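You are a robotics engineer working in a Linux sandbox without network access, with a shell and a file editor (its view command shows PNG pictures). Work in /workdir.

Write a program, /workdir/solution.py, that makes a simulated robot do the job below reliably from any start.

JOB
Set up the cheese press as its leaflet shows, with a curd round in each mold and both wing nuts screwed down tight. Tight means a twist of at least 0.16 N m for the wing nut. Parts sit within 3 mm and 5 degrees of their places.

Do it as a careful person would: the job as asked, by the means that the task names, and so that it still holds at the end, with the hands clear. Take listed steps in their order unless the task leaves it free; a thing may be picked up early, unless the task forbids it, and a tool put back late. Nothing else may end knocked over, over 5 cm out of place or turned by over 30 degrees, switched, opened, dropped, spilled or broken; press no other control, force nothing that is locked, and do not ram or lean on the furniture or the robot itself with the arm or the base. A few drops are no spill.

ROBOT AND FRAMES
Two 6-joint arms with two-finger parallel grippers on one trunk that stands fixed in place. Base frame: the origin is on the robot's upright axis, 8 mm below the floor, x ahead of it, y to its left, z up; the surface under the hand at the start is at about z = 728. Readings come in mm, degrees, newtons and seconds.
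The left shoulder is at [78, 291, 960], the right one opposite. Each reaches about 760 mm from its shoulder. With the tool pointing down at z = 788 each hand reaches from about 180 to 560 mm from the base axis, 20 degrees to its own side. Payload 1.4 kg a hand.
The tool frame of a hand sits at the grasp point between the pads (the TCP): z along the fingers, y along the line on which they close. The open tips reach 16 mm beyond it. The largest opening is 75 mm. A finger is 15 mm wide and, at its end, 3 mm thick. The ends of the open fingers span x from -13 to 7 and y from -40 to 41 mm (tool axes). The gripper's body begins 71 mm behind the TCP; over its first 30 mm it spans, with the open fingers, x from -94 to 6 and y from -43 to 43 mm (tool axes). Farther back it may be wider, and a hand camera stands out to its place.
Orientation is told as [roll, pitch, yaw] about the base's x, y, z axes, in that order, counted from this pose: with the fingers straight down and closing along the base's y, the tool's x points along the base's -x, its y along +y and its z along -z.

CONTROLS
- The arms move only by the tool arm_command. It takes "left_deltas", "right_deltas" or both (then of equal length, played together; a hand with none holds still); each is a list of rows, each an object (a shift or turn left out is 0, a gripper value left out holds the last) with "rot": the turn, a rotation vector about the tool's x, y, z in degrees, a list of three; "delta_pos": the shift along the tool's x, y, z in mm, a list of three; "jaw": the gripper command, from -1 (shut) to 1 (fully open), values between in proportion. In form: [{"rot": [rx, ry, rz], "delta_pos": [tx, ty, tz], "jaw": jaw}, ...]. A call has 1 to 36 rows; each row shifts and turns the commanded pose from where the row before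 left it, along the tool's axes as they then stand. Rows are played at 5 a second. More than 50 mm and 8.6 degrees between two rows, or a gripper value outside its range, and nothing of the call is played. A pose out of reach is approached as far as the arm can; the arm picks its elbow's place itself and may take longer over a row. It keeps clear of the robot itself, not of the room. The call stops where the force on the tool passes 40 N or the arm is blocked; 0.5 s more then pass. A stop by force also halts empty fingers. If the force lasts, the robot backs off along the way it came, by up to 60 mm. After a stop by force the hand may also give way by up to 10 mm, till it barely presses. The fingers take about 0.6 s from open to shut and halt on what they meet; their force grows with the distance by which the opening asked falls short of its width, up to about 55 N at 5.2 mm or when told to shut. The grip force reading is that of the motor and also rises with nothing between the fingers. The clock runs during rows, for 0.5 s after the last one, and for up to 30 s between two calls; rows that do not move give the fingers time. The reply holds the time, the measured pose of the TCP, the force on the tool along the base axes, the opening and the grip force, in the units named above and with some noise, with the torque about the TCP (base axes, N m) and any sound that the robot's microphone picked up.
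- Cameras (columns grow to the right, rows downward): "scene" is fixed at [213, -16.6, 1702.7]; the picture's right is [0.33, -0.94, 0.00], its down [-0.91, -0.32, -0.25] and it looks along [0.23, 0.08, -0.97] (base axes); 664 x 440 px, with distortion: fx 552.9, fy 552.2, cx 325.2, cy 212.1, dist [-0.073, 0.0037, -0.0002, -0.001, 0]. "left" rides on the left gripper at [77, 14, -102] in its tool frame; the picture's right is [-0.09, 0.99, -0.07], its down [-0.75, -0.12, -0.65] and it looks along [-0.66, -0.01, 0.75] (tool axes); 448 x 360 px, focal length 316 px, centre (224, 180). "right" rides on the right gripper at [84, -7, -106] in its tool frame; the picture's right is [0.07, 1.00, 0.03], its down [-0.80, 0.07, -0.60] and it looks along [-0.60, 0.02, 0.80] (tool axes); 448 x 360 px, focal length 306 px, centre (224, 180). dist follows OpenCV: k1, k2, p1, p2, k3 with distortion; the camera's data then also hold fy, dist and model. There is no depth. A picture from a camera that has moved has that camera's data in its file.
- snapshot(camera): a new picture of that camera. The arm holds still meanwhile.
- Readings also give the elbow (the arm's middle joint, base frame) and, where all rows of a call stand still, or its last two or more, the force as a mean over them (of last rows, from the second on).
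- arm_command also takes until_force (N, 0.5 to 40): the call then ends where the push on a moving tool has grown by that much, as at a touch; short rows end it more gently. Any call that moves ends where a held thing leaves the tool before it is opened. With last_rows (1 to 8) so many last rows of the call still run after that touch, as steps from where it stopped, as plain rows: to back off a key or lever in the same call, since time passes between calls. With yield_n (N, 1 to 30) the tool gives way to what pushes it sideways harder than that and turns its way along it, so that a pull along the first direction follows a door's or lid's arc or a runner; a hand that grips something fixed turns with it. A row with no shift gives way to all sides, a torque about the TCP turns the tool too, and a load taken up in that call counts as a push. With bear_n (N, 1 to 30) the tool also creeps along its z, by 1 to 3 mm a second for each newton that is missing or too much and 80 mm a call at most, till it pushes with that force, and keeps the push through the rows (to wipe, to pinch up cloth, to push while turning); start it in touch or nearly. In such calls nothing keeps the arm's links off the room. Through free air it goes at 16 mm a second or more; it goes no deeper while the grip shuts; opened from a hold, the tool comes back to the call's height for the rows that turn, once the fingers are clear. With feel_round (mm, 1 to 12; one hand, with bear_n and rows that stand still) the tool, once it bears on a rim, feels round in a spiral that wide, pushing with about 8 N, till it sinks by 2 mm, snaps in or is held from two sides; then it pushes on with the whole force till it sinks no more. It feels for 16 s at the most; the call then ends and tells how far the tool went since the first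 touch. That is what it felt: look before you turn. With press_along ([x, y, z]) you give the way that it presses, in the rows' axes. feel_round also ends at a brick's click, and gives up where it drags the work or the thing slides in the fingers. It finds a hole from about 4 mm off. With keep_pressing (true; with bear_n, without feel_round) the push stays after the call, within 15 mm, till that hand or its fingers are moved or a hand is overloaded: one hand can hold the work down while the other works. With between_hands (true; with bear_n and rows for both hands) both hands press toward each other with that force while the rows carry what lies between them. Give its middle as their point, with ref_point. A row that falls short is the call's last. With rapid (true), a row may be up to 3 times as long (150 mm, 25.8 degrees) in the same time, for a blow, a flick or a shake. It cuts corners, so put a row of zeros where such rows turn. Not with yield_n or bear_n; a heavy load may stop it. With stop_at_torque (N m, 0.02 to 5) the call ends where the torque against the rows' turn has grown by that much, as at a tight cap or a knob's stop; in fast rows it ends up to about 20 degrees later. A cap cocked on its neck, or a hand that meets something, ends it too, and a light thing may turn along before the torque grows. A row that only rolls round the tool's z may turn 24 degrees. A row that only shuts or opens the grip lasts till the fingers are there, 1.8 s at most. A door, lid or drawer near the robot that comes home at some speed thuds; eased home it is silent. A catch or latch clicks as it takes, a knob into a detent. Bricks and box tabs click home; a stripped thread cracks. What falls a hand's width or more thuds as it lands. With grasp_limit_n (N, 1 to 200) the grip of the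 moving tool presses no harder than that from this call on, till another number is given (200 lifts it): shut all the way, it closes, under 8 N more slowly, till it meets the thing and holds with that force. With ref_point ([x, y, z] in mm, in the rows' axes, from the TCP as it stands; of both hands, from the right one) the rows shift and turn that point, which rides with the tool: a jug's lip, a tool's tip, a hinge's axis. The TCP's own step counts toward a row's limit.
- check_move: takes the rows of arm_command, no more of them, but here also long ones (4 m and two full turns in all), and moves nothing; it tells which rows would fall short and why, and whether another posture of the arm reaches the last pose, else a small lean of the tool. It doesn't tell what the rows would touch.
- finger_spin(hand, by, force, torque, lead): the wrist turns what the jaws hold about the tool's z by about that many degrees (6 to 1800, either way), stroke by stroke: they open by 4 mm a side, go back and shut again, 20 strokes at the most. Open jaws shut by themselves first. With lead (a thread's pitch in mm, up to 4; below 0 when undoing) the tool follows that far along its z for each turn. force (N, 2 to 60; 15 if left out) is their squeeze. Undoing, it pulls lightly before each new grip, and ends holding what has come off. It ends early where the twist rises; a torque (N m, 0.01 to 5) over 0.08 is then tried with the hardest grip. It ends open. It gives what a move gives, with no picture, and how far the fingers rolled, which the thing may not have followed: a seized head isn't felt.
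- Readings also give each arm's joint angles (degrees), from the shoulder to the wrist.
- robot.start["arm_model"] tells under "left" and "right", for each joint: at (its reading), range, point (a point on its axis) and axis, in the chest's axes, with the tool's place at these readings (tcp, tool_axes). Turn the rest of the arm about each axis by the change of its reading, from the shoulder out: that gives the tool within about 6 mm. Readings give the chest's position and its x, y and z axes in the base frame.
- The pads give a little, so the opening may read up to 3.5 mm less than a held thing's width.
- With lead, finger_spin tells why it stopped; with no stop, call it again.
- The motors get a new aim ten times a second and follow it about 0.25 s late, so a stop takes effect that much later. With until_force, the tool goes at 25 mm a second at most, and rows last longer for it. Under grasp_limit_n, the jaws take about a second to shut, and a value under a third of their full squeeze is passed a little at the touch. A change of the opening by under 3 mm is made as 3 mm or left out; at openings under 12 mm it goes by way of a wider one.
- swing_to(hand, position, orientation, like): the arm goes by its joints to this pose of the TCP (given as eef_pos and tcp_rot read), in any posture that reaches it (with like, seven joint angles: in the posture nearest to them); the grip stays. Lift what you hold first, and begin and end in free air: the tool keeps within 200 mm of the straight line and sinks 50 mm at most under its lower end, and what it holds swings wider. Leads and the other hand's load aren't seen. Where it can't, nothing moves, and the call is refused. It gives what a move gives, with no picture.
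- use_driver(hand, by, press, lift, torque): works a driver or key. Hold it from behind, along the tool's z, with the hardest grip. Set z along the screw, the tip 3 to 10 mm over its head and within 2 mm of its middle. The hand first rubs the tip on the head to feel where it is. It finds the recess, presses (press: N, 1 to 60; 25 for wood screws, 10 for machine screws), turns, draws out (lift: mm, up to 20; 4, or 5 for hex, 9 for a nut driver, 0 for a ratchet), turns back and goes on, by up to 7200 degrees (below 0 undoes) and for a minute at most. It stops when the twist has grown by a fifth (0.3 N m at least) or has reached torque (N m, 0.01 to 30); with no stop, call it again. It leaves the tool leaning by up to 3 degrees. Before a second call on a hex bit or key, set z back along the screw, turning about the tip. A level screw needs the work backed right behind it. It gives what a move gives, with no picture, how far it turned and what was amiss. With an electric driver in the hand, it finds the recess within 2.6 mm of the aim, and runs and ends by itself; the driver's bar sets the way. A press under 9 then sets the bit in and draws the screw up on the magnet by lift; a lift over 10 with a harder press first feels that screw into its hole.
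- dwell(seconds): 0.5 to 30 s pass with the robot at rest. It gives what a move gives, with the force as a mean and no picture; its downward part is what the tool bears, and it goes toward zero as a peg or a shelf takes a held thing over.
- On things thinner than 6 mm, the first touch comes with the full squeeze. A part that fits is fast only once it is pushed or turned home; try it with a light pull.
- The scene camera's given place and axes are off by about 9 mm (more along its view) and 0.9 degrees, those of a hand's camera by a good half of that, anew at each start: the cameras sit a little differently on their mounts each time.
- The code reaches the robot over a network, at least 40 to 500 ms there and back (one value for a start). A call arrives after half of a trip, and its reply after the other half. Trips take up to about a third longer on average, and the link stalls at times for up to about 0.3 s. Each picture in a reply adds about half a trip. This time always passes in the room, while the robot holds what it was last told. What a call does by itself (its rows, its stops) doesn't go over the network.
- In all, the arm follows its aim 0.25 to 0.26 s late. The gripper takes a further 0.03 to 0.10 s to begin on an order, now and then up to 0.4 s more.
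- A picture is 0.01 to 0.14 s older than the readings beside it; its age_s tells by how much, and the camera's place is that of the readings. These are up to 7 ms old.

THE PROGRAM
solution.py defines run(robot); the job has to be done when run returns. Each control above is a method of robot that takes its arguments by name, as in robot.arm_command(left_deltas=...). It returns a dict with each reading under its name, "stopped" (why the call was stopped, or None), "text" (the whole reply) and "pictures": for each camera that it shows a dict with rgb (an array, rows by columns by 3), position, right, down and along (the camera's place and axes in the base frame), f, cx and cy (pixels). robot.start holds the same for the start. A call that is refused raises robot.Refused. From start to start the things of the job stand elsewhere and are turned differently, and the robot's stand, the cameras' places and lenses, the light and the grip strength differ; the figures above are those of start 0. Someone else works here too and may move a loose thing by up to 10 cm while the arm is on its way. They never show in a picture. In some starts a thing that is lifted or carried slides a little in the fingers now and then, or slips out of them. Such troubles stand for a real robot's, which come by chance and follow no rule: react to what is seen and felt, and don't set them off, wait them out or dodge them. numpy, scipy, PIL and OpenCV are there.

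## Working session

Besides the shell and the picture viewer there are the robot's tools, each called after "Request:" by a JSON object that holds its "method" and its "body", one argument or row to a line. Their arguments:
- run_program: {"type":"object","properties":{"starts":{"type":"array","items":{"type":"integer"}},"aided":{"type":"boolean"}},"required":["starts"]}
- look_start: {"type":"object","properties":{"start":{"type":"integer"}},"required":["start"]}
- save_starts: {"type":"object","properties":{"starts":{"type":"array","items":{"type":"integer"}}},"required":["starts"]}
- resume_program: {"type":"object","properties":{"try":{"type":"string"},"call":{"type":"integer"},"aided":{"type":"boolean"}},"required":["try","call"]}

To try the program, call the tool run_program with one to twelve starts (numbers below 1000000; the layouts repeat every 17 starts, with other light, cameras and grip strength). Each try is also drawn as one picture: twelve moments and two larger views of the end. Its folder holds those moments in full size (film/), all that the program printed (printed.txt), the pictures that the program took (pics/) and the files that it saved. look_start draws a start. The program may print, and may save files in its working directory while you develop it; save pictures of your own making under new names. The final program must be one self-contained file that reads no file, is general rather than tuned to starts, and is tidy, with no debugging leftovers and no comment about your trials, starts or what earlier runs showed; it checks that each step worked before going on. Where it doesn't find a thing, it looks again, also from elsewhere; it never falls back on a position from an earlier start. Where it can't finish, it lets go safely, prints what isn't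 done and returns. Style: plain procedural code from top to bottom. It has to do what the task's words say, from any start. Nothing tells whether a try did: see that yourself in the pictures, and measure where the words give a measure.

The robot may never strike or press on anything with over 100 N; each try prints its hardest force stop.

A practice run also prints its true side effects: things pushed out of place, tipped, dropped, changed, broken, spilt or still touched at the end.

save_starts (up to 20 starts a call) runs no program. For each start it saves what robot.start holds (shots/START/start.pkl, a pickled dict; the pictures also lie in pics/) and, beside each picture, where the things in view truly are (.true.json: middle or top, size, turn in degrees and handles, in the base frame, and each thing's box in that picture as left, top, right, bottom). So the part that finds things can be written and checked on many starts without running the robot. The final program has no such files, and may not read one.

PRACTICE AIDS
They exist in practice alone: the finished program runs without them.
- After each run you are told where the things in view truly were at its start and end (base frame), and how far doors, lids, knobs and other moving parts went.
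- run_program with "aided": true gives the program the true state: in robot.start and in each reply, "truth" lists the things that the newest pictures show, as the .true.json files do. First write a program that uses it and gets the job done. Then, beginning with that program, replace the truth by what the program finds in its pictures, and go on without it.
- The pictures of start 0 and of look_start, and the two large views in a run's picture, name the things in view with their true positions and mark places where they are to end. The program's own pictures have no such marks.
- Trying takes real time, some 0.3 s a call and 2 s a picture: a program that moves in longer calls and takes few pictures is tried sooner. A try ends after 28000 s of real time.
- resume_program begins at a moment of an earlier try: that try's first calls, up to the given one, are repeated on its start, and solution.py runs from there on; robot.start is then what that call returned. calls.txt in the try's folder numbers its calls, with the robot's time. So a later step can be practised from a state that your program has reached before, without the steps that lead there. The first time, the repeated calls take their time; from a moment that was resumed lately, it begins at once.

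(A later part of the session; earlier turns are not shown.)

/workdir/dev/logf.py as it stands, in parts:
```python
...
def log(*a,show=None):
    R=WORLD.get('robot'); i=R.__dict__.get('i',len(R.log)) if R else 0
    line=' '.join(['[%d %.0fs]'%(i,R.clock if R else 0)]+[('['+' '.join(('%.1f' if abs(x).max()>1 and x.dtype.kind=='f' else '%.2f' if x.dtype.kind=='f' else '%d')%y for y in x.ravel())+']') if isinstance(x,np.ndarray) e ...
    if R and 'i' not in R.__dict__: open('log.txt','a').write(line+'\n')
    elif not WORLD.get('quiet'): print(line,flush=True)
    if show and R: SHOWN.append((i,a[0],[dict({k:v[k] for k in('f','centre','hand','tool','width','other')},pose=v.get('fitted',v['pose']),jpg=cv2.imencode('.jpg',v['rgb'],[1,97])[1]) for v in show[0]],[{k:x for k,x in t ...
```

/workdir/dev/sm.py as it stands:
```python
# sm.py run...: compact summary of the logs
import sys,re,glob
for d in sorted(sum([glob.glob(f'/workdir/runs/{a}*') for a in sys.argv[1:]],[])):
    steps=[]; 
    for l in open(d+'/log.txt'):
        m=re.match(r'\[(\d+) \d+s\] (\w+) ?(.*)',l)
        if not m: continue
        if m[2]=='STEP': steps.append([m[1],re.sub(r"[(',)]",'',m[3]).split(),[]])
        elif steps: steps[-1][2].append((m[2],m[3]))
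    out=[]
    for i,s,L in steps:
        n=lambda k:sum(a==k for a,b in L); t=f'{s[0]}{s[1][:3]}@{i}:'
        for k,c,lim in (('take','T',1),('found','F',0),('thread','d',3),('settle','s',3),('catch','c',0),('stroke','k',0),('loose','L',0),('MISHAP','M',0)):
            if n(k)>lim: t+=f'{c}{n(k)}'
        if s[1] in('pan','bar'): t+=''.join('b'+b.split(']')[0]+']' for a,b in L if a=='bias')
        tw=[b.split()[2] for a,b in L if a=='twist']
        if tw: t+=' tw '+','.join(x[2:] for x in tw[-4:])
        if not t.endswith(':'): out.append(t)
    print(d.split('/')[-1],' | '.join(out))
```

Request:
{"method": "run_program", "body": {
  "starts": [136,138,141,144],
  "aided": true
}}

```text
start 136: the program ran to its end; ended at 2089 s after 1166 calls; force stops 1, the hardest at 40 N; side effects: none; picture: runs/032_start136/film.png
truly, at the start (base frame, mm): press base middle [468.0, -3.0, 829.0], turned -97.0 degrees; drip pan middle [350.0, 17.0, 752.0], turned 83.0 degrees; pressure bar middle [234.0, -2.0, 750.0], turned -97.0 degrees; curd round middle [386.0, 215.0, 760.0], turned 84.0 degrees; cheese mold middle [575.0, 203.0, 764.0], turned -162.0 degrees; wooden follower middle [567.0, 111.0, 756.0], turned -108.0 degrees; blue spring middle [455.0, 128.0, 754.0], turned 167.0 degrees; thick washer middle [311.0, 205.0, 746.0], turned -27.0 degrees; curd round middle [452.0, -211.0, 760.0], turned -65.0 degrees; cheese mold middle [562.0, -147.0, 766.0], turned -108.0 degrees; wooden follower middle [346.0, -187.0, 762.0], turned -1.0 degrees; blue spring middle [264.0, -142.0, 754.0], turned -14.0 degrees; thick washer middle [285.0, -180.0, 746.0], turned -134.0 degrees; wing nut middle [245.0, 138.0, 750.0], turned -119.0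 degrees; wing nut middle [289.0, -242.0, 752.0], turned 33.0 degrees; blue work board middle [376.0, 9.0, 735.0], turned -90.0 degrees
truly, at the end (base frame, mm): press base middle [361.0, 33.0, 829.0], turned -66.0 degrees; drip pan middle [360.0, 33.0, 779.0], turned 114.0 degrees; pressure bar middle [361.0, 33.0, 863.0], turned -66.0 degrees; cheese mold middle [346.0, 65.0, 802.0], turned -91.0 degrees; wooden follower middle [347.0, 66.0, 834.0], turned -69.0 degrees; thick washer middle [327.0, 111.0, 902.0], turned -41.0 degrees; cheese mold middle [373.0, 2.0, 802.0], turned -145.0 degrees; wooden follower middle [373.0, 3.0, 834.0], turned 41.0 degrees; blue spring middle [396.0, -46.0, 885.0], turned 116.0 degrees; thick washer middle [395.0, -46.0, 902.0], turned -85.0 degrees; wing nut middle [326.0, 111.0, 917.0], turned 134.0 degrees; wing nut middle [395.0, -46.0, 917.0], turned 142.0 degrees; napkin middle [280.0, -374.0, 748.0], its own corners [[359.0, -297.0, 773.0], [201.0, -307.0, 742.0], [210.0, -439.0, 733.0], [365.0, -410.0, 739.0]], 24% lying open; bread basket middle [283.0, -373.0, 745.0], turned -90.0 degrees; pepper shaker middle [201.0, -515.0, 756.0], turned -150.0 degrees; salt shaker middle [293.0, -520.0, 756.0], turned -145.0 degrees
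   [532 818s] arm_command right hand out of reach, approached as far as the arm can: row 5 (row 5: the arm would meet the other arm; short by 3.0 mm and 0.0 degrees) | right joints allow a turn about the tool's z of: [120.0, -20.0]
   [538 824s] arm_command right hand out of reach, approached as far as the arm can: row 3 (row 3: the arm would meet the other arm; short by 4.0 mm and 0.0 degrees) | right joints allow a turn about the tool's z of: [120.0, -10.0]
Mishap: the nut slid in the fingers.
at step 14 ('nut', 84.4)
   [661 1070s] arm_command left joints allow a turn about the tool's z of: [190.0, -30.0] | stops so far: 1, the hardest at 40 N | stopped in row 2 (left hand): the force on the tool passed its limit at 40 N (the readings are from after the stop); the commanded pose is now the measured one
Mishap: the press is not where it was.
at step 17 ('nut', -84.4)
undone 0 []
real 3386 s, robot 3148 s

start 138: the program ran to its end; ended at 2139 s after 1215 calls; force stops 0; side effects: none; picture: runs/032_start138/film.png
truly, at the start (base frame, mm): press base middle [624.0, 31.0, 818.0], turned -101.0 degrees; drip pan middle [474.0, 53.0, 743.0], turned 63.0 degrees; pressure bar middle [335.0, 87.0, 741.0], turned 90.0 degrees; curd round middle [476.0, 211.0, 751.0], turned 88.0 degrees; cheese mold middle [715.0, 268.0, 755.0], turned -83.0 degrees; wooden follower middle [562.0, 274.0, 753.0], turned 20.0 degrees; blue spring middle [649.0, 155.0, 745.0], turned 147.0 degrees; thick washer middle [464.0, 284.0, 737.0], turned 26.0 degrees; curd round middle [517.0, -168.0, 751.0], turned -72.0 degrees; cheese mold middle [640.0, -132.0, 761.0], turned -76.0 degrees; wooden follower middle [465.0, -137.0, 753.0], turned 100.0 degrees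; blue spring middle [413.0, -80.0, 745.0], turned -16.0 degrees; thick washer middle [346.0, -76.0, 737.0], turned -166.0 degrees; wing nut middle [435.0, 155.0, 741.0], turned -22.0 degrees; wing nut middle [345.0, -159.0, 741.0], turned 132.0 degrees; pepper shaker middle [281.0, -450.0, 750.0], turned -151.0 degrees
truly, at the end (base frame, mm): press base middle [380.0, -11.0, 818.0], turned -90.0 degrees; drip pan middle [381.0, -10.0, 770.0], turned 90.0 degrees; pressure bar middle [381.0, -10.0, 851.0], turned 90.0 degrees; cheese mold middle [382.0, 23.0, 792.0], turned -51.0 degrees; wooden follower middle [382.0, 23.0, 823.0], turned 53.0 degrees; blue spring middle [382.0, -94.0, 872.0], turned 115.0 degrees; thick washer middle [381.0, 73.0, 889.0], turned 39.0 degrees; cheese mold middle [382.0, -43.0, 792.0], turned -150.0 degrees; wooden follower middle [383.0, -43.0, 823.0], turned 130.0 degrees; blue spring middle [382.0, 73.0, 872.0], turned 104.0 degrees; thick washer middle [381.0, -94.0, 889.0], turned -149.0 degrees; wing nut middle [380.0, -94.0, 903.0], turned -64.0 degrees; wing nut middle [380.0, 73.0, 903.0], turned -139.0 degrees; pepper shaker middle [281.0, -450.0, 750.0], turned -151.0 degrees; napkin middle [384.0, -328.0, 741.0], its own corners [[478.0, -253.0, 755.0], [306.0, -257.0, 726.0], [303.0, -367.0, 726.0], [467.0, -364.0, 727.0]], 25% lying open; jam pot lid middle [294.0, -513.0, 736.0], turned -138.0 degrees
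undone 0 []
real 3523 s, robot 3336 s

start 141: the program ran to its end; ended at 2115 s after 1111 calls; force stops 0; side effects: none; picture: runs/032_start141/film.png
truly, at the start (base frame, mm): press base middle [629.0, 25.0, 824.0], turned -171.0 degrees; drip pan middle [435.0, -61.0, 751.0], turned -92.0 degrees; pressure bar middle [383.0, -29.0, 749.0], turned 88.0 degrees; curd round middle [497.0, 137.0, 758.0], turned -93.0 degrees; cheese mold middle [613.0, -85.0, 769.0], turned -87.0 degrees; wooden follower middle [485.0, 220.0, 760.0], turned -36.0 degrees; blue spring middle [354.0, 210.0, 753.0], turned -28.0 degrees; thick washer middle [420.0, 165.0, 745.0], turned -162.0 degrees; curd round middle [561.0, -248.0, 758.0], turned 158.0 degrees; cheese mold middle [640.0, -241.0, 769.0], turned -2.0 degrees; wooden follower middle [536.0, -121.0, 760.0], turned -75.0 degrees; blue spring middle [379.0, -152.0, 753.0], turned 149.0 degrees; thick washer middle [393.0, -205.0, 745.0], turned -40.0 degrees; wing nut middle [301.0, 183.0, 736.0], turned -26.0 degrees; wing nut middle [423.0, -240.0, 750.0], turned 118.0 degrees; napkin middle [414.0, -404.0, 748.0], its own corners [[488.0, -343.0, 734.0], [335.0, -331.0, 733.0], [370.0, -476.0, 733.0], [498.0, -485.0, 745.0]], 25% lying open
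truly, at the end (base frame, mm): press base middle [385.0, 3.0, 825.0], turned -91.0 degrees; drip pan middle [384.0, 4.0, 777.0], turned 89.0 degrees; pressure bar middle [384.0, 3.0, 859.0], turned 89.0 degrees; cheese mold middle [385.0, 37.0, 799.0], turned -45.0 degrees; wooden follower middle [386.0, 37.0, 830.0], turned -66.0 degrees; blue spring middle [385.0, 86.0, 880.0], turned 52.0 degrees; thick washer middle [386.0, 87.0, 896.0], turned 75.0 degrees; cheese mold middle [383.0, -29.0, 799.0], turned -33.0 degrees; wooden follower middle [383.0, -29.0, 830.0], turned 102.0 degrees; blue spring middle [383.0, -79.0, 880.0], turned -45.0 degrees; thick washer middle [383.0, -80.0, 896.0], turned 85.0 degrees; wing nut middle [383.0, -80.0, 911.0], turned 40.0 degrees; wing nut middle [387.0, 87.0, 911.0], turned 162.0 degrees; folded red t-shirt middle [414.0, 380.0, 759.0], turned -87.0 degrees; napkin middle [414.0, -404.0, 748.0], its own corners [[488.0, -343.0, 734.0], [335.0, -331.0, 733.0], [370.0, -476.0, 733.0], [498.0, -485.0, 745.0]], 25% lying open; folded yellow t-shirt middle [413.0, 383.0, 738.0], turned -90.0 degrees
Mishap: the mold slid in the fingers.
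at step 6 ('mold', -33.8)
undone 0 []
real 3139 s, robot 2922 s

start 144: the program ran to its end; ended at 1575 s after 982 calls; force stops 0; side effects: none; picture: runs/032_start144/film.png
truly, at the start (base frame, mm): press base middle [536.0, -27.0, 820.0], turned -107.0 degrees; drip pan middle [396.0, -33.0, 743.0], turned -98.0 degrees; pressure bar middle [297.0, -18.0, 741.0], turned 90.0 degrees; curd round middle [485.0, -245.0, 751.0], turned 45.0 degrees; cheese mold middle [559.0, 173.0, 762.0], turned -12.0 degrees; wooden follower middle [384.0, 110.0, 753.0], turned 99.0 degrees; blue spring middle [424.0, 259.0, 745.0], turned 107.0 degrees; thick washer middle [235.0, 257.0, 726.0], turned 74.0 degrees; curd round middle [363.0, -261.0, 751.0], turned 90.0 degrees; cheese mold middle [599.0, -220.0, 756.0], turned -147.0 degrees; wooden follower middle [378.0, 203.0, 753.0], turned -111.0 degrees; blue spring middle [307.0, -174.0, 745.0], turned 148.0 degrees; thick washer middle [297.0, -206.0, 737.0], turned -135.0 degrees; wing nut middle [304.0, 111.0, 741.0], turned -97.0 degrees; wing nut middle [306.0, -262.0, 743.0], turned -124.0 degrees; folded red t-shirt middle [362.0, 394.0, 752.0], turned -91.0 degrees
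truly, at the end (base frame, mm): press base middle [380.0, -14.0, 820.0], turned -92.0 degrees; drip pan middle [380.0, -14.0, 771.0], turned -92.0 degrees; pressure bar middle [380.0, -14.0, 855.0], turned 88.0 degrees; cheese mold middle [380.0, 19.0, 793.0], turned 47.0 degrees; wooden follower middle [380.0, 19.0, 826.0], turned 81.0 degrees; blue spring middle [384.0, 73.0, 877.0], turned 3.0 degrees; thick washer middle [384.0, 72.0, 894.0], turned 112.0 degrees; cheese mold middle [378.0, -49.0, 793.0], turned 137.0 degrees; wooden follower middle [378.0, -50.0, 826.0], turned -78.0 degrees; blue spring middle [378.0, -100.0, 877.0], turned -57.0 degrees; thick washer middle [378.0, -100.0, 894.0], turned -36.0 degrees; wing nut middle [383.0, 73.0, 909.0], turned 62.0 degrees; wing nut middle [377.0, -100.0, 909.0], turned -165.0 degrees; napkin middle [309.0, -391.0, 740.0], its own corners [[379.0, -314.0, 744.0], [229.0, -307.0, 726.0], [259.0, -445.0, 726.0], [397.0, -456.0, 741.0]], 25% lying open; folded red t-shirt middle [362.0, 394.0, 752.0], turned -91.0 degrees; bread basket middle [311.0, -389.0, 738.0], turned -92.0 degrees
undone 0 []
real 2558 s, robot 2384 s
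```

```bash
cd /workdir/dev; python sm.py 032 | cut -c1-900
```

```text
032_start136 1bas@54:T2 | 2pan@98:d6b[0.3 -1.2 -0.4] | 7fol@275:s5 | 9bar@355:d4b[-0.15 0.18 -0.20] | 13was@498:d8 | 14nut@558:F1L1M1 | 15nut@655:T2c1 | 16nut@723:k11 tw 17,22,32,33 | 17nut@857:L1M1 | 18nut@950:c3 | 19nut@1002:k12 tw 24,28,36,36
032_start138 1bas@54:T5 | 2pan@164:d5b[-0.13 -0.64 -0.57] | 4cur@247:s4 | 7fol@345:s5 | 9bar@423:d6b[0.42 0.16 0.18] | 13was@569:d12 | 14nut@648:T2c2 | 15nut@729:k13 tw 22,28,36,34 | 16nut@897:T2s7c6 | 17nut@1026:k13 tw 22,27,33,34
032_start141 1bas@54:T3 | 2pan@122:d4b[0.18 -0.14 0.19] | 3cur@168:s4 | 4cur@203:T2F1 | 6mol@280:L1M1 | 8fol@397:d4 | 10bar@481:b[0.20 0.80 -0.07] | 15nut@651:T2c1 | 16nut@703:k10 tw 22,23,31,34 | 17nut@831:T2s8c6 | 18nut@964:k10 tw 23,29,30,56
032_start144 1bas@54:T3 | 2pan@121:d5b[-0.62 -0.94 -0.20] | 9bar@359:d10b[0.04 -0.01 -0.01] | 10spr@428:s6 | 14nut@580:T2c1 | 15nut@646:k10 tw 11,26,31,41 | 16nut@788:T2c1 | 17nut@837:k10 tw 20,28,29,34
```

```bash
cd /workdir/dev; cat lg.sh; bash lg.sh 032_start136 1000 1110 . 210
```

```text
# lg.sh run from to [pattern]
awk -F'[][ ]' "(\$2>=$2 && \$2<=$3)" /workdir/runs/*$1/log.txt | grep -E "${4:-.}" | sed -E 's/^\[([0-9]+) [0-9]+s\]/\1/' | cut -c1-${5:-170}
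1002 SET nut -84.40 [0.66 0.41 0.56] 1.75 0.55 [0.61 0.53] [89 89]
1002 ck18=1002
1002 STEP 19 ('nut', -84.4)
1005 stroke 265 121 [-85.2 -0.3 166.6] 0.45 0.66
1010 twist 85 168.64 0.07 [4.6 2.2 1.8] [-0.7 -1.5 1.1] 39.60
1015 stroke 265 265 [-85.5 0.2 166.1] 0.51 0.67
1018 twist 220 168.48 0.10 [-4.7 -4.1 -0.8] [0.7 0.1 -1.7] 39.60
1019 twist 175 168.32 0.07 [7.3 4.2 1.3] [1.5 2.7 -0.5] 39.60
1020 twist 130 168.16 0.08 [4.9 2.1 1.9] [0.4 3.4 -1.0] 39.60
1021 twist 85 168.00 0.08 [6.5 2.7 2.7] [0.5 3.2 -1.0] 39.60
1026 stroke 265 264 [-85.7 0.5 166.5] 0.53 0.68
1029 twist 219 167.84 0.07 [-2.8 -3.7 -0.6] [0.1 0.9 -1.6] 39.60
1030 twist 174 167.68 0.12 [6.9 3.4 1.1] [1.0 3.0 -0.6] 39.60
1031 twist 129 167.52 0.11 [5.5 2.3 1.8] [0.5 2.8 -0.8] 39.60
1032 twist 85 167.37 0.10 [6.6 2.1 0.8] [0.3 3.4 -1.4] 39.60
1037 stroke 265 266 [-85.8 -0.2 165.8] 0.53 0.66
1040 twist 221 167.21 0.13 [-3.5 -3.8 -0.5] [0.53 -0.67 -0.65] 39.60
1041 twist 176 167.05 0.07 [5.1 2.8 0.4] [1.1 2.2 -0.0] 39.60
1042 twist 131 166.89 0.06 [4.5 2.2 1.7] [0.8 3.0 -0.2] 39.60
1043 twist 86 166.73 0.10 [3.8 2.3 0.1] [0.3 2.4 -0.5] 39.60
1048 stroke 265 265 [-86.3 -0.3 165.1] 0.51 0.67
1052 twist 220 166.57 0.11 [-4.8 -4.7 0.6] [0.45 -1.00 0.09] 39.60
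1053 twist 175 166.41 0.10 [4.4 2.3 0.9] [1.4 2.6 0.6] 39.60
1054 twist 130 166.26 0.10 [5.8 3.2 2.1] [0.6 3.7 0.6] 39.60
1055 twist 85 166.10 0.08 [5.5 2.5 2.8] [0.6 3.5 0.6] 39.60
1060 stroke 265 265 [-86.2 -0.2 164.4] 0.53 0.65
1063 twist 220 165.94 0.12 [-4.7 -4.3 0.7] [0.64 -0.55 -0.45] 39.60
1064 twist 175 165.78 0.10 [6.9 4.2 2.0] [1.0 1.9 0.6] 39.60
1065 twist 130 165.62 0.06 [4.5 2.3 1.4] [0.7 3.1 0.5] 39.60
1066 twist 85 165.46 0.07 [6.6 1.3 1.6] [-0.0 2.8 0.4] 39.60
1071 stroke 265 265 [-85.9 -0.0 164.2] 0.52 0.68
1074 twist 220 165.30 0.11 [-4.2 -4.9 0.4] [0.54 0.32 -0.58] 39.60
1075 twist 175 165.14 0.11 [4.4 2.1 0.4] [1.1 3.1 0.2] 39.60
1076 twist 130 164.99 0.06 [5.2 2.3 0.9] [0.2 3.5 0.2] 39.60
1077 twist 85 164.83 0.10 [6.4 1.9 1.9] [0.3 3.7 0.0] 39.60
1082 stroke 265 264 [-85.5 0.3 162.9] 0.54 0.66
1087 twist 219 164.67 0.09 [-5.8 -4.5 0.1] [-0.1 -1.4 -1.6] 39.60
1088 twist 174 164.51 0.08 [5.3 2.4 0.7] [0.4 1.2 -0.6] 39.60
1089 twist 129 164.35 0.09 [5.1 1.9 1.2] [-0.1 2.2 -0.8] 39.60
1090 twist 85 164.20 0.08 [3.3 1.4 1.5] [0.0 2.6 -1.3] 39.60
1095 stroke 265 266 [-86.3 -0.4 162.8] 0.55 0.66
1098 twist 221 164.04 0.11 [-4.0 -4.5 -0.2] [0.30 -0.65 -0.55] 39.60
1099 twist 176 163.88 0.06 [5.9 3.5 1.6] [1.3 2.0 0.4] 39.60
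1100 twist 161 163.83 0.09 [6.4 2.6 1.8] [0.7 1.9 0.4] 39.60
1101 twist 146 163.77 0.10 [8.1 3.7 1.7] [0.6 2.4 0.1] 39.60
1102 twist 131 163.72 0.11 [5.4 2.4 0.6] [-0.2 2.5 0.1] 39.60
1103 twist 116 163.67 0.11 [5.8 2.9 0.8] [-0.2 2.8 0.1] 39.60
1104 twist 101 163.61 0.05 [4.6 1.8 1.1] [-0.4 2.5 -0.1] 39.60
1105 twist 86 163.56 0.08 [5.9 2.9 0.9] [-0.4 3.0 -0.3] 39.60
1110 stroke 265 266 [-86.4 -0.6 162.7] 0.52 0.68
```

```bash
cd /workdir/dev; bash lg.sh 032_start136 558 600 . 190; echo; bash lg.sh 032_start136 857 905 . 190
```

```text
558 SET washer -84.40 [-0.24 -0.42 -0.33] 1.01 0.53 [0.57 0.52] [83 80]
558 ck13=558
558 STEP 14 ('nut', 84.4)
558 direct -inf
558 take nut [234.2 135.8 749.4] tilt 90 right 51 -4.8 [0.03 0.06 -1.00] 
561 still nut [3.6 4.3 0.2] [0.60 0.58 0.56 0.52 0.45 0.57 0.30] 85 1.002
563 still nut [-1.9 -1.5 -0.1] [0.53] 85 0.999
564 at [-0.7 -1.4 -0.4]
565 closed nut 13.60 12.72
568 grip nut [-8.3 -2.1 -0.4] [0.9 2.9 0.6] [0.44] [36]
568 MISHAP the nut slid in the fingers
572 grip nut [0.07 0.56 -0.03] [-0.3 -1.2 -0.2] [0.47] [40]
574 grip nut [-0.39 0.13 0.22] [-0.13 0.36 -0.19] [0.46] [39]
577 down [-0.3 1.3 -0.0] [-2.0 -5.3 1.5]
583 moved nut [-1.1 3.1 0.0] [0.0 0.1 3.5] [0.36 0.00] [85 0]
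591 found (array([234.21, 139.2 , 748.34]), '91 0.37') (array([194.51,  78.3 , 739.3 ]), '9 0.24')

857 ck16=857
857 STEP 17 ('nut', -84.4)
857 direct -4.3
857 take nut [275.3 -245.1 750.6] tilt 1 right 10 -4.3 [-0.01 0.01 -1.00] 
860 still nut [0.10 0.09 -0.33] [0.46 0.46 0.26 0.47 0.47 0.54 0.42] 92 1.001
862 still nut [-0.57 0.22 -0.15] [0.46 0.27 0.46 0.47 0.54 0.43 0.45] 90 1.003
863 at [-1.2 0.2 0.1]
864 closed nut 39.80 40.70
867 grip nut [0.50 0.38 0.02] [-0.3 1.2 0.4] [0.66] [77]
867 goal right -1.8 [336.8 -59.0 917.6]
871 MISHAP the press is not where it was
876 grip nut [-0.74 0.25 0.04] [-0.3 -2.2 0.6] [0.61] [77]
877 spots nut right -2 [420.0 -192.0] tipped 0
879 grip nut [0.17 -0.47 -0.22] [-0.1 1.3 -0.4] [0.62] [77]
882 down [-1.7 0.5 -0.5] [-4.6 -1.8 2.0]
888 moved nut [-1.8 2.0 -0.0] [-0.05 0.00 0.82] [0.51 0.00] [92 0]
```

```bash
cd /workdir/dev; bash lg.sh 032_start136 723 857 'stroke' 190;  bash lg.sh 032_start136 838 857 . 190; grep -n "passed its limit\|stopped" ../runs/032_start136/calls.txt | cut -c1-200; cat t41.py; cat tr.py
```

```text
726 stroke 215 61 [82.2 0.6 169.6] 0.60 0.29
735 stroke 215 214 [82.5 0.4 168.7] 0.66 0.41
746 stroke 215 214 [82.2 0.3 168.2] 0.63 0.37
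757 stroke 215 214 [82.2 0.3 167.7] 0.61 0.45
768 stroke 215 213 [82.2 0.7 166.7] 0.65 0.36
779 stroke 215 213 [82.0 0.6 166.5] 0.64 0.43
790 stroke 215 213 [82.1 0.4 166.0] 0.65 0.27
801 stroke 215 215 [82.0 -0.0 165.7] 0.64 0.17
812 stroke 215 214 [81.9 -0.4 165.4] 0.62 0.13
823 stroke 215 215 [82.3 -0.3 164.0] 0.63 0.13
838 stroke 215 216 [81.9 -0.3 163.2] 0.61 0.07
838 stroke 215 216 [81.9 -0.3 163.2] 0.61 0.07
841 twist 201 163.48 0.06 [-3.3 1.9 0.3] [2.2 1.0 -1.1] 39.60
842 twist 186 163.42 0.07 [-4.2 1.8 0.5] [2.3 1.4 -1.1] 39.60
843 twist 171 163.37 0.08 [-3.5 0.9 1.0] [2.3 2.0 -1.1] 39.60
844 twist 156 163.32 0.09 [-4.6 1.6 0.5] [2.4 2.5 -1.0] 39.60
845 twist 141 163.26 0.06 [-3.1 1.7 -0.2] [2.0 3.2 -1.0] 39.60
846 twist 126 163.21 0.08 [4.1 -3.4 1.3] [1.5 3.6 -0.5] 39.60
847 twist 111 163.16 0.07 [4.6 -3.5 0.5] [1.2 4.0 -0.5] 39.60
848 twist 96 163.10 0.08 [6.0 -3.5 1.2] [1.5 4.8 -0.2] 39.60
849 twist 81 163.05 0.06 [4.3 -5.5 1.6] [1.2 4.8 -0.3] 39.60
850 twist 66 163.00 0.06 [4.6 -3.8 2.3] [1.6 4.0 -0.2] 39.60
851 twist 51 162.95 0.17 [5.1 -4.2 1.3] [0.7 3.2 -0.5] 39.60
852 twist 46 162.93 0.22 [4.4 -4.5 0.7] [-0.3 3.5 -0.8] 39.60
853 twist 41 162.91 0.32 [3.6 -5.7 1.3] [-1.1 3.1 -0.9] 39.60
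854 twist 36 162.89 0.33 [3.6 -5.3 1.2] [-1.0 2.8 -0.8] 39.60
857 ck16=857
857 STEP 17 ('nut', -84.4)
857 direct -4.3
857 take nut [275.3 -245.1 750.6] tilt 1 right 10 -4.3 [-0.01 0.01 -1.00] 
from lib import *
R=Replay(sys.argv[1]); a,b=int(sys.argv[2]),int(sys.argv[3]); h=sys.argv[4]
for i,(n,k,o) in enumerate(R.log,1):
    if a<=i<=b and n!='snapshot':
        print(i,len(k.get(h+'_deltas',[])),np.array(o[h+'_eef_pos']),read_angles(o,h).round(1),o[h+'_contact_force'],o['stopped'], 'REACH'*('out of reach' in o['text']))
# usage: tr.py run [names] : when things truly moved
from lib import *
R=Replay(sys.argv[1]); last={}
for i,(n,k,o) in enumerate(R.log):
    if n!='snapshot': continue
    for t in o.get('truth') or []:
        kind=NAMES.get(t['name'])
        if kind in sys.argv[2:] and all(norm(np.subtract(t['centre'],c))>1.5 or tl!=t['tilt'] for c,tl in last.setdefault(kind,[])[-(1 if COUNTS[kind]==1 else 99):]):
            last[kind].append((t['centre'],t['tilt'])); print(i+1,kind,*map(int,t['centre']),'yaw',t['yaw'],'tilt',t['tilt'],end=' | ')
print()
```

```bash
cd /workdir/dev; python tr.py 032_start136 base; bash lg.sh 032_start136 690 726 . 230; python t41.py 032_start136 716 730 left; grep -n "stopped in row" ../runs/032_start136/printed.txt | cut -c1-100
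```

```text
4 base 468 -3 829 yaw -97.0 tilt 0 | 84 base 467 0 873 yaw -96.0 tilt 1 | 87 base 331 1 861 yaw -89.0 tilt 1 | 97 base 329 3 829 yaw -90.0 tilt 0 | 746 base 331 4 829 yaw -89.0 tilt 0 | 768 base 335 7 829 yaw -87.0 tilt 0 | 779 base 338 9 829 yaw -84.0 tilt 0 | 790 base 345 14 829 yaw -79.0 tilt 0 | 801 base 351 19 829 yaw -75.0 tilt 0 | 812 base 357 25 829 yaw -71.0 tilt 0 | 823 base 362 31 829 yaw -66.0 tilt 0 | 838 base 365 35 829 yaw -64.0 tilt 0 | 860 base 362 34 829 yaw -65.0 tilt 0 | 996 base 361 34 830 yaw -66.0 tilt 1 | 1001 base 362 33 829 yaw -66.0 tilt 0 | 
694 moved nut [-7.8 0.2 -1.6] [0.90 0.76 -0.65] [0.48 0.00] [93 0]
694 direct -3.5
694 take nut [280.3 180.0 749.5] tilt 1 left 10 -3.5 [-0.01 0.02 -1.00] 
697 still nut [3.1 -1.8 0.9] [0.51 0.00 0.53] 90 1.003
699 still nut [-0.68 -0.21 0.06] [0.51 0.00 0.53 0.60] 88 1.005
700 at [-0.99 -0.28 -0.43]
701 closed nut 39.80 40.70
704 grip nut [-0.03 0.09 -0.27] [-0.21 0.03 0.56] [0.65] [74]
704 goal left -1.6 [317.1 85.6 912.4]
708 sight base [0.3 0.8 -1.2] [0.35 0.38] nut [-0.04 0.09 0.66] [0.75 -0.59 0.01] [0.64 0.31] [74 63] 1.007
708 bias [0.00 0.00 0.00] [0.00 0.00 0.00]
709 lower [-0.6 1.7 -1.2] [0.29 0.27 0.05] lead [0.4 -1.2 0.9] [-0.3 0.3 1.4]
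710 lower [-0.8 0.9 1.8] [-0.02 0.36 -0.33] lead [0.9 -1.7 0.9] [-0.5 -0.5 2.2]
712 sight base [0.98 0.30 0.02] [0.41 0.41] nut [0.08 -0.08 0.33] [0.11 -0.43 0.44] [0.72 0.27] [70 65] 1.005
712 settle [-1.3 1.7 -0.9]
718 sight base [-0.20 0.34 0.92] [0.76 0.53] nut [-0.05 0.04 0.05] [0.66 -0.52 0.34] [0.75 0.35] [71 68] 1.006
718 catch [0.4 -0.5 -1.9] [-3.6 4.3 -5.2]
723 SET nut 84.40 [-0.1 -0.5 1.1] 1.04 0.53 [0.69 0.40] [91 87]
723 ck15=723
723 STEP 16 ('nut', 84.4)
726 stroke 215 61 [82.2 0.6 169.6] 0.60 0.29
716 5 [329.   83.1 938.7] [-46.1  18.8   2.1 -20.8   0.4 -74. ] [-3.6, 4.3, -5.2] None 
719 1 [328.2  81.6 938.4] [-46.3  18.8   2.1 -20.9   0.3 -74. ] [-1.0, 1.8, -2.6] None 
720 3 [328.2  81.8 938.4] [-46.3  18.8   2.2 -20.9   0.3 -74. ] [-0.9, -0.1, -0.9] None 
721 4 [329.3  82.7 968.1] [-46.1  18.4  -4.  -14.3   0.4 -74.2] [0.0, -0.7, -3.4] None 
724 0 [329.2  82.5 968.1] [-46.2  18.4  -4.  -14.3   0.4 -74.2] [0.3, -0.2, -2.4] None 
725 25 [328.1  85.5 960.6] [-32.1  18.1  -2.2 -17.1   0.3  66.2] [3.6, -3.3, 1.3] None 
727 36 [328.4  83.6 938.5] [-44.3  21.1  -1.2 -21.2  -0.3 -50. ] [4.8, -3.4, 1.4] None 
728 9 [328.8  84.  936.8] [-45.7  17.2   4.5 -23.2  -0.3 -74.4] [4.3, -3.1, 0.6] None 
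729 3 [329.   84.  936.5] [-45.7  17.1   4.7 -23.4  -0.3 -74.7] [2.9, -1.4, 0.6] None 
730 7 [329.9  84.6 936.8] [ -45.8   12.9   10.1  -24.6    0.  -100.3] [3.8, -3.8, 1.5] None 
5:   [661 1070s] arm_command left joints allow a turn about the tool's z of: [190.0, -30.0] | stops 
```

```bash
cd /workdir/dev; cat > t51.py <<'E'
import re,sys,glob,numpy as np
np.set_printoptions(precision=1,suppress=True,linewidth=200)
for d in sorted(glob.glob('/workdir/runs/'+sys.argv[1]+'*/log.txt')):
    cur={}; S=[]
    def out():
        if cur: print(d[14:27],'first',S[0][0],' '.join('%d:%s'%(k,np.median(v,0)[:2]) for k,v in sorted(cur.items()) if len(v)>4),'nut',np.median([s[1] for s in S],0)[:2],'base',np.array([s[2] for s in S])[[0,-1]])
    for l in open(d):
        if 'STEP' in l: out(); cur={}; S=[]
        m=re.search(r'stroke (\S+) (\S+) \[(.*?)\] \S+ (\S+)',l)
        if m: first=float(m[1]); S.append((int(first),np.array(m[3].split(),float),float(m[4])))
        m=re.search(r'twist (\S+) \S+ \S+ \[.*?\] \[(.*?)\]',l)
        if m: cur.setdefault(int(round((first-float(m[1]))/45))*45,[]).append(np.array(m[2].split(),float))
    out()
E
python t51.py '0[23][279]'
```

```text
027_start125/ first 235 0:[ 1.1 -0.5] 45:[ 1.1 -1.1] 90:[1.3 0. ] 135:[0.6 0.6] 180:[-0.   0.6] nut [84.  -0.2] base [0.6 0.5]
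027_start125/ first 295 45:[ 0.4 -0.8] 90:[ 0. -0.] 135:[-0.7 -0.5] 180:[-0.8 -0.9] nut [-84.5  -0.4] base [0.7 0.7]
027_start126/ first 215  nut [84.3 -0.3] base [0.3 0.3]
027_start126/ first 215  nut [84.2 -0.2] base [0.3 0.3]
027_start126/ first 215  nut [84.3  0.3] base [0.3 0.3]
027_start126/ first 215 45:[ 0.5 -0.5] 90:[0.8 0.1] 135:[0.  0.9] 180:[-0.6  0.1] nut [84.1  0.2] base [0.3 0.4]
029_start120/ first 220 45:[-0.4 -1.3] 90:[ 0.3 -1.1] 135:[ 0.5 -0.6] 180:[ 0.7 -0.3] nut [84.8  0.7] base [0.4 0.5]
029_start120/ first 285 45:[-0.8 -0.2] 90:[-1.  -0.6] 135:[-1.1 -1.2] 180:[-0.7 -1.7] nut [-84.   -0.1] base [0.7 0.7]
029_start125/ first 200 45:[-0.5 -1.2] 90:[-0.5 -1.5] 135:[-0.3 -2.1] 180:[ 0.4 -1.7] nut [84.2 -0.2] base [0.4 0.4]
029_start125/ first 270 45:[ 0.6 -0.3] 90:[1.1 0.5] 135:[0.4 1.5] 180:[0.  1.2] nut [-85.6   0.3] base [0.7 0.7]
029_start128/ first 215 45:[ 0.7 -0.4] 90:[1. 1.] 135:[0.2 1.7] 180:[0. 1.] nut [84.3  0.6] base [0.3 0.4]
032_start136/ first 215 45:[2.3 1.5] 90:[2.  3.6] 135:[1.6 4.8] 180:[0.6 2.8] nut [82.2  0.3] base [0.3 0.1]
032_start136/ first 265 45:[0.5 0.2] 90:[1.1 2.7] 135:[0.4 3.3] 180:[0.2 3.2] nut [-85.8  -0.2] base [0.7 0.6]
032_start138/ first 235 45:[-0.4 -0.8] 90:[ 1.1 -0.4] 135:[1.4 0.8] 180:[1.6 1.5] nut [84.6  1. ] base [0.3 0.3]
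032_start138/ first 285 45:[-0.7 -0.6] 90:[ 0.4 -0.1] 135:[1.  1.4] 180:[0.7 3. ] nut [-85.5   1.7] base [0.7 0.6]
032_start141/ first 220 45:[0.1 0. ] 90:[0.3 0.4] 135:[-0.1  0.3] 180:[-0.1 -0.4] nut [83.7  0.2] base [0.4 0.4]
032_start141/ first 285 45:[-0.3  1.4] 90:[-0.4  1.4] 135:[-0.6  0.9] 180:[-0.6  0.2] nut [-84.6  -0.5] base [0.7 0.6]
032_start144/ first 235 45:[-0.4 -0.4] 90:[-0.7 -0.4] 135:[-0.9 -0.9] 180:[-0.5 -1.6] nut [84.4 -0.4] base [0.6 0.3]
032_start144/ first 285 45:[-0.2 -0.2] 90:[0.5 0.3] 135:[0.8 0.7] 180:[0.9 0.8] nut [-85.1   0.2] base [0.7 0.6]
```

```bash
cd /workdir/dev; bash lg.sh 032_start136 650 694 . 200; python t41.py 032_start136 655 667 left; grep -n "^WIDE\|^NEAR\|^CLOSE\|WIDE, " ../src/p3_shape.py; sed -n '/^def fit/,/^def [a-z_]*(.*[^t]$/p' ../src/p3_shape.py | head -90
```

```text
655 SET nut 84.40 [-0.50 0.86 0.03] 0.40 0.10 [0.24 0.00 0.03 0.04] [79 0 76 77]
655 loose [84.4 0.9 160.9] 7.95 0.14
655 SET washer 84.40 [-1.3 -0.6 -0.5] 0.80 0.36 [0.45 0.48 0.31 0.30] [79 23 80 78]
655 SET washer -84.40 [-0.71 0.60 -0.82] 0.35 0.46 [0.48 0.57 0.41 0.33] [77 79 36 54]
655 ck14=655
655 STEP 15 ('nut', 84.4)
655 direct -inf
655 take nut [233.6 139.1 749.1] tilt 90 left 52 -12.0 [-0.11 -0.30 -0.95] 
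657 still nut [1.5 -0.0 -0.3] [0.43 0.59 0.43 0.60 0.36 0.00 0.61] 67 0.996
659 still nut [-0.30 -0.02 -0.13] [0.60 0.44 0.60 0.36 0.00 0.62 0.60] 65 0.993
660 at [0.6 1.6 0.0]
661 closed nut 13.80 12.72
664 grip nut [-1.8 -0.1 -0.5] [-2.1 -3.2 1.6] [0.26] [43]
667 grip nut [-0.43 0.93 -0.47] [-1.7 1.3 -1.1] [0.40] [46]
669 still nut [0.54 -0.67 -0.66] [0.53 0.38] 38 1.007
671 still nut [1.2 1.0 0.0] [0.55 0.40 0.56] 40 1.005
673 at [0.60 0.21 0.87]
674 closed nut 39.80 40.70
679 grip nut [0.40 0.51 0.03] [-0.9 1.5 -1.6] [0.55 0.45] [75 71]
680 spots nut right -8 [288.0 180.0] tipped 0
683 grip nut [1.0 -0.3 -0.2] [0.6 4.0 -0.1] [0.54] [74]
688 down [-4.7 -0.6 0.8] [1.8 5.8 6.8]
694 moved nut [-7.8 0.2 -1.6] [0.90 0.76 -0.65] [0.48 0.00] [93 0]
694 direct -3.5
694 take nut [280.3 180.0 749.5] tilt 1 left 10 -3.5 [-0.01 0.02 -1.00] 
655 0 [ 209.5  371.4 1014.1] [ 24.7 -22.4  23.7 -11.7   0.6  -1. ] [2.2, 0.1, 2.4] None 
656 12 [248.7 149.6 801.5] [-15.7  11.9  53.8 -64.9 -18.2  84.2] [-0.2, 1.0, 1.7] None 
658 5 [248.9 144.7 777.6] [-16.9  17.6  55.  -72.3 -18.2  85.7] [1.4, 0.7, 1.9] None 
660 4 [246.5 142.7 760.3] [-17.5  21.4  56.6 -78.5 -18.2  86.7] [1.8, 1.1, 1.5] None 
661 3 [246.3 142.7 760.9] [-17.4  21.3  56.7 -78.6 -18.5  86.7] [0.4, 0.4, 1.6] stopped in row 2 (left hand): the force on the tool passed its limit at 40 N (the readings are from after the stop); the commanded pose is now the measured one 
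662 3 [252.8 141.  778.8] [-17.3  17.5  54.9 -73.2 -18.5  86.6] [-0.4, 1.4, -3.1] None 
663 5 [254.1 148.7 807.4] [-15.8  11.4  52.2 -63.  -17.9  84. ] [-1.2, -0.9, -2.8] None 
665 36 [367.2  71.2 952.8] [-45.1  -2.4  32.8 -67.7   5.6 -65.5] [0.8, 1.0, 2.3] None 
666 10 [287.2 -58.1 956.5] [-67.    2.1  34.1 -79.8   9.  -82.7] [-0.2, -0.3, 3.3] None 
150:WIDE, NEAR, CLOSE = (12, 9, 6, 4, 3, 3, 2, 2), (8, 6, 4, 3, 3, 2, 2), (5, 4, 3, 3, 2, 2)
def fit(things, freedoms, views, reaches, slack=1.0, others=()):
    """Moves the things till their edges lie on those of the pictures, and scores them.

    Each camera may be off by slack mm (one number, or one for each view). A thing's entry
    'rides' names an earlier thing that it is fixed to.
    """
    count = 9 * len(things)
    eyes = np.array([view['pose'][:3, 3] for view in views])
    prior = block_diag(*map(inv, [*freedoms, *map(camera_freedom, views, np.ones(len(views)) * slack)]))
    state = np.zeros(len(prior))
    lead = [next((j for j, t in enumerate(things) if t is thing.get('rides')), k) for k, thing in enumerate(things)]
    for round_number, reach in enumerate((*reaches, 2)):
        if round_number % 3 == 0 or round_number == len(reaches):
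            samples = [visible_edges(thing, views, [*things, *others]) for thing in things]
        slopes, offsets, clears = [], [], []
        pivots = [middle(things[k]) for k in lead]
        for thing, k, pivot, (number, local, ways) in zip(things, lead, pivots, samples):
            pose = sized(thing)
            points = carry(pose, local)
            shift, rotation = state[count:].reshape(-1, 2, 3)[number].transpose(1, 0, 2)
            seen = points + shift + np.radians(cross(rotation, points - eyes[number]))
            offset, clear, pull = find_edges(views, number, seen, ways @ pose[:3, :3].T, reach)
            slope = np.zeros((len(points), len(state)))
            slope[:, 9 * k:9 * k + 9] = np.c_[pull, np.radians(cross(points - pivot, pull)), pull @ pose[:3, :3] * local]
            slope[np.arange(len(points))[:, None], count + 6 * number[:, None] + np.arange(6)] = \
                np.c_[pull, np.radians(cross(points - eyes[number], pull))]
            slopes.append(slope), offsets.append(offset), clears.append(clear)
            support = clear * np.exp(-(offset / np.maximum(1.2, 0.8 * norm(pull, axis=1))) ** 2)
            thing['shown'] = np.bincount(number, minlength=len(views))
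            thing['scores'] = np.bincount(number, support, len(views)) / (thing['shown'] + 2)
            thing['score'] = support.sum() / (len(support) + 10)
        if round_number == len(reaches):
            for view, (shift, rotation) in zip(views, state[count:].reshape(-1, 2, 3)):
                view['fitted'] = frame(view['pose'][:3, 3] - shift, turn(-rotation) @ view['pose'][:3, :3])
            return
        slope, offset, clear = np.vstack(slopes), np.concatenate(offsets), np.concatenate(clears)
        step = np.zeros(len(state))
        for tolerance in (reach, reach / 2, reach / 3):
            weighted = slope.T * clear / (1 + ((offset - slope @ step) / tolerance) ** 2) ** 2 / (1 + tolerance ** 2)
            step = np.linalg.solve(weighted @ slope + prior, weighted @ offset - prior @ state)
        state += step
        for thing, k, pivot in zip(things, lead, pivots):
            shift, rotation, grow = step[9 * k:9 * k + 9].reshape(3, 3)
            thing['pose'] = frame(pivot + shift, turn(rotation)) @ frame(-pivot) @ thing['pose']
            thing['size'] = thing['size'] * (1 + grow)
```

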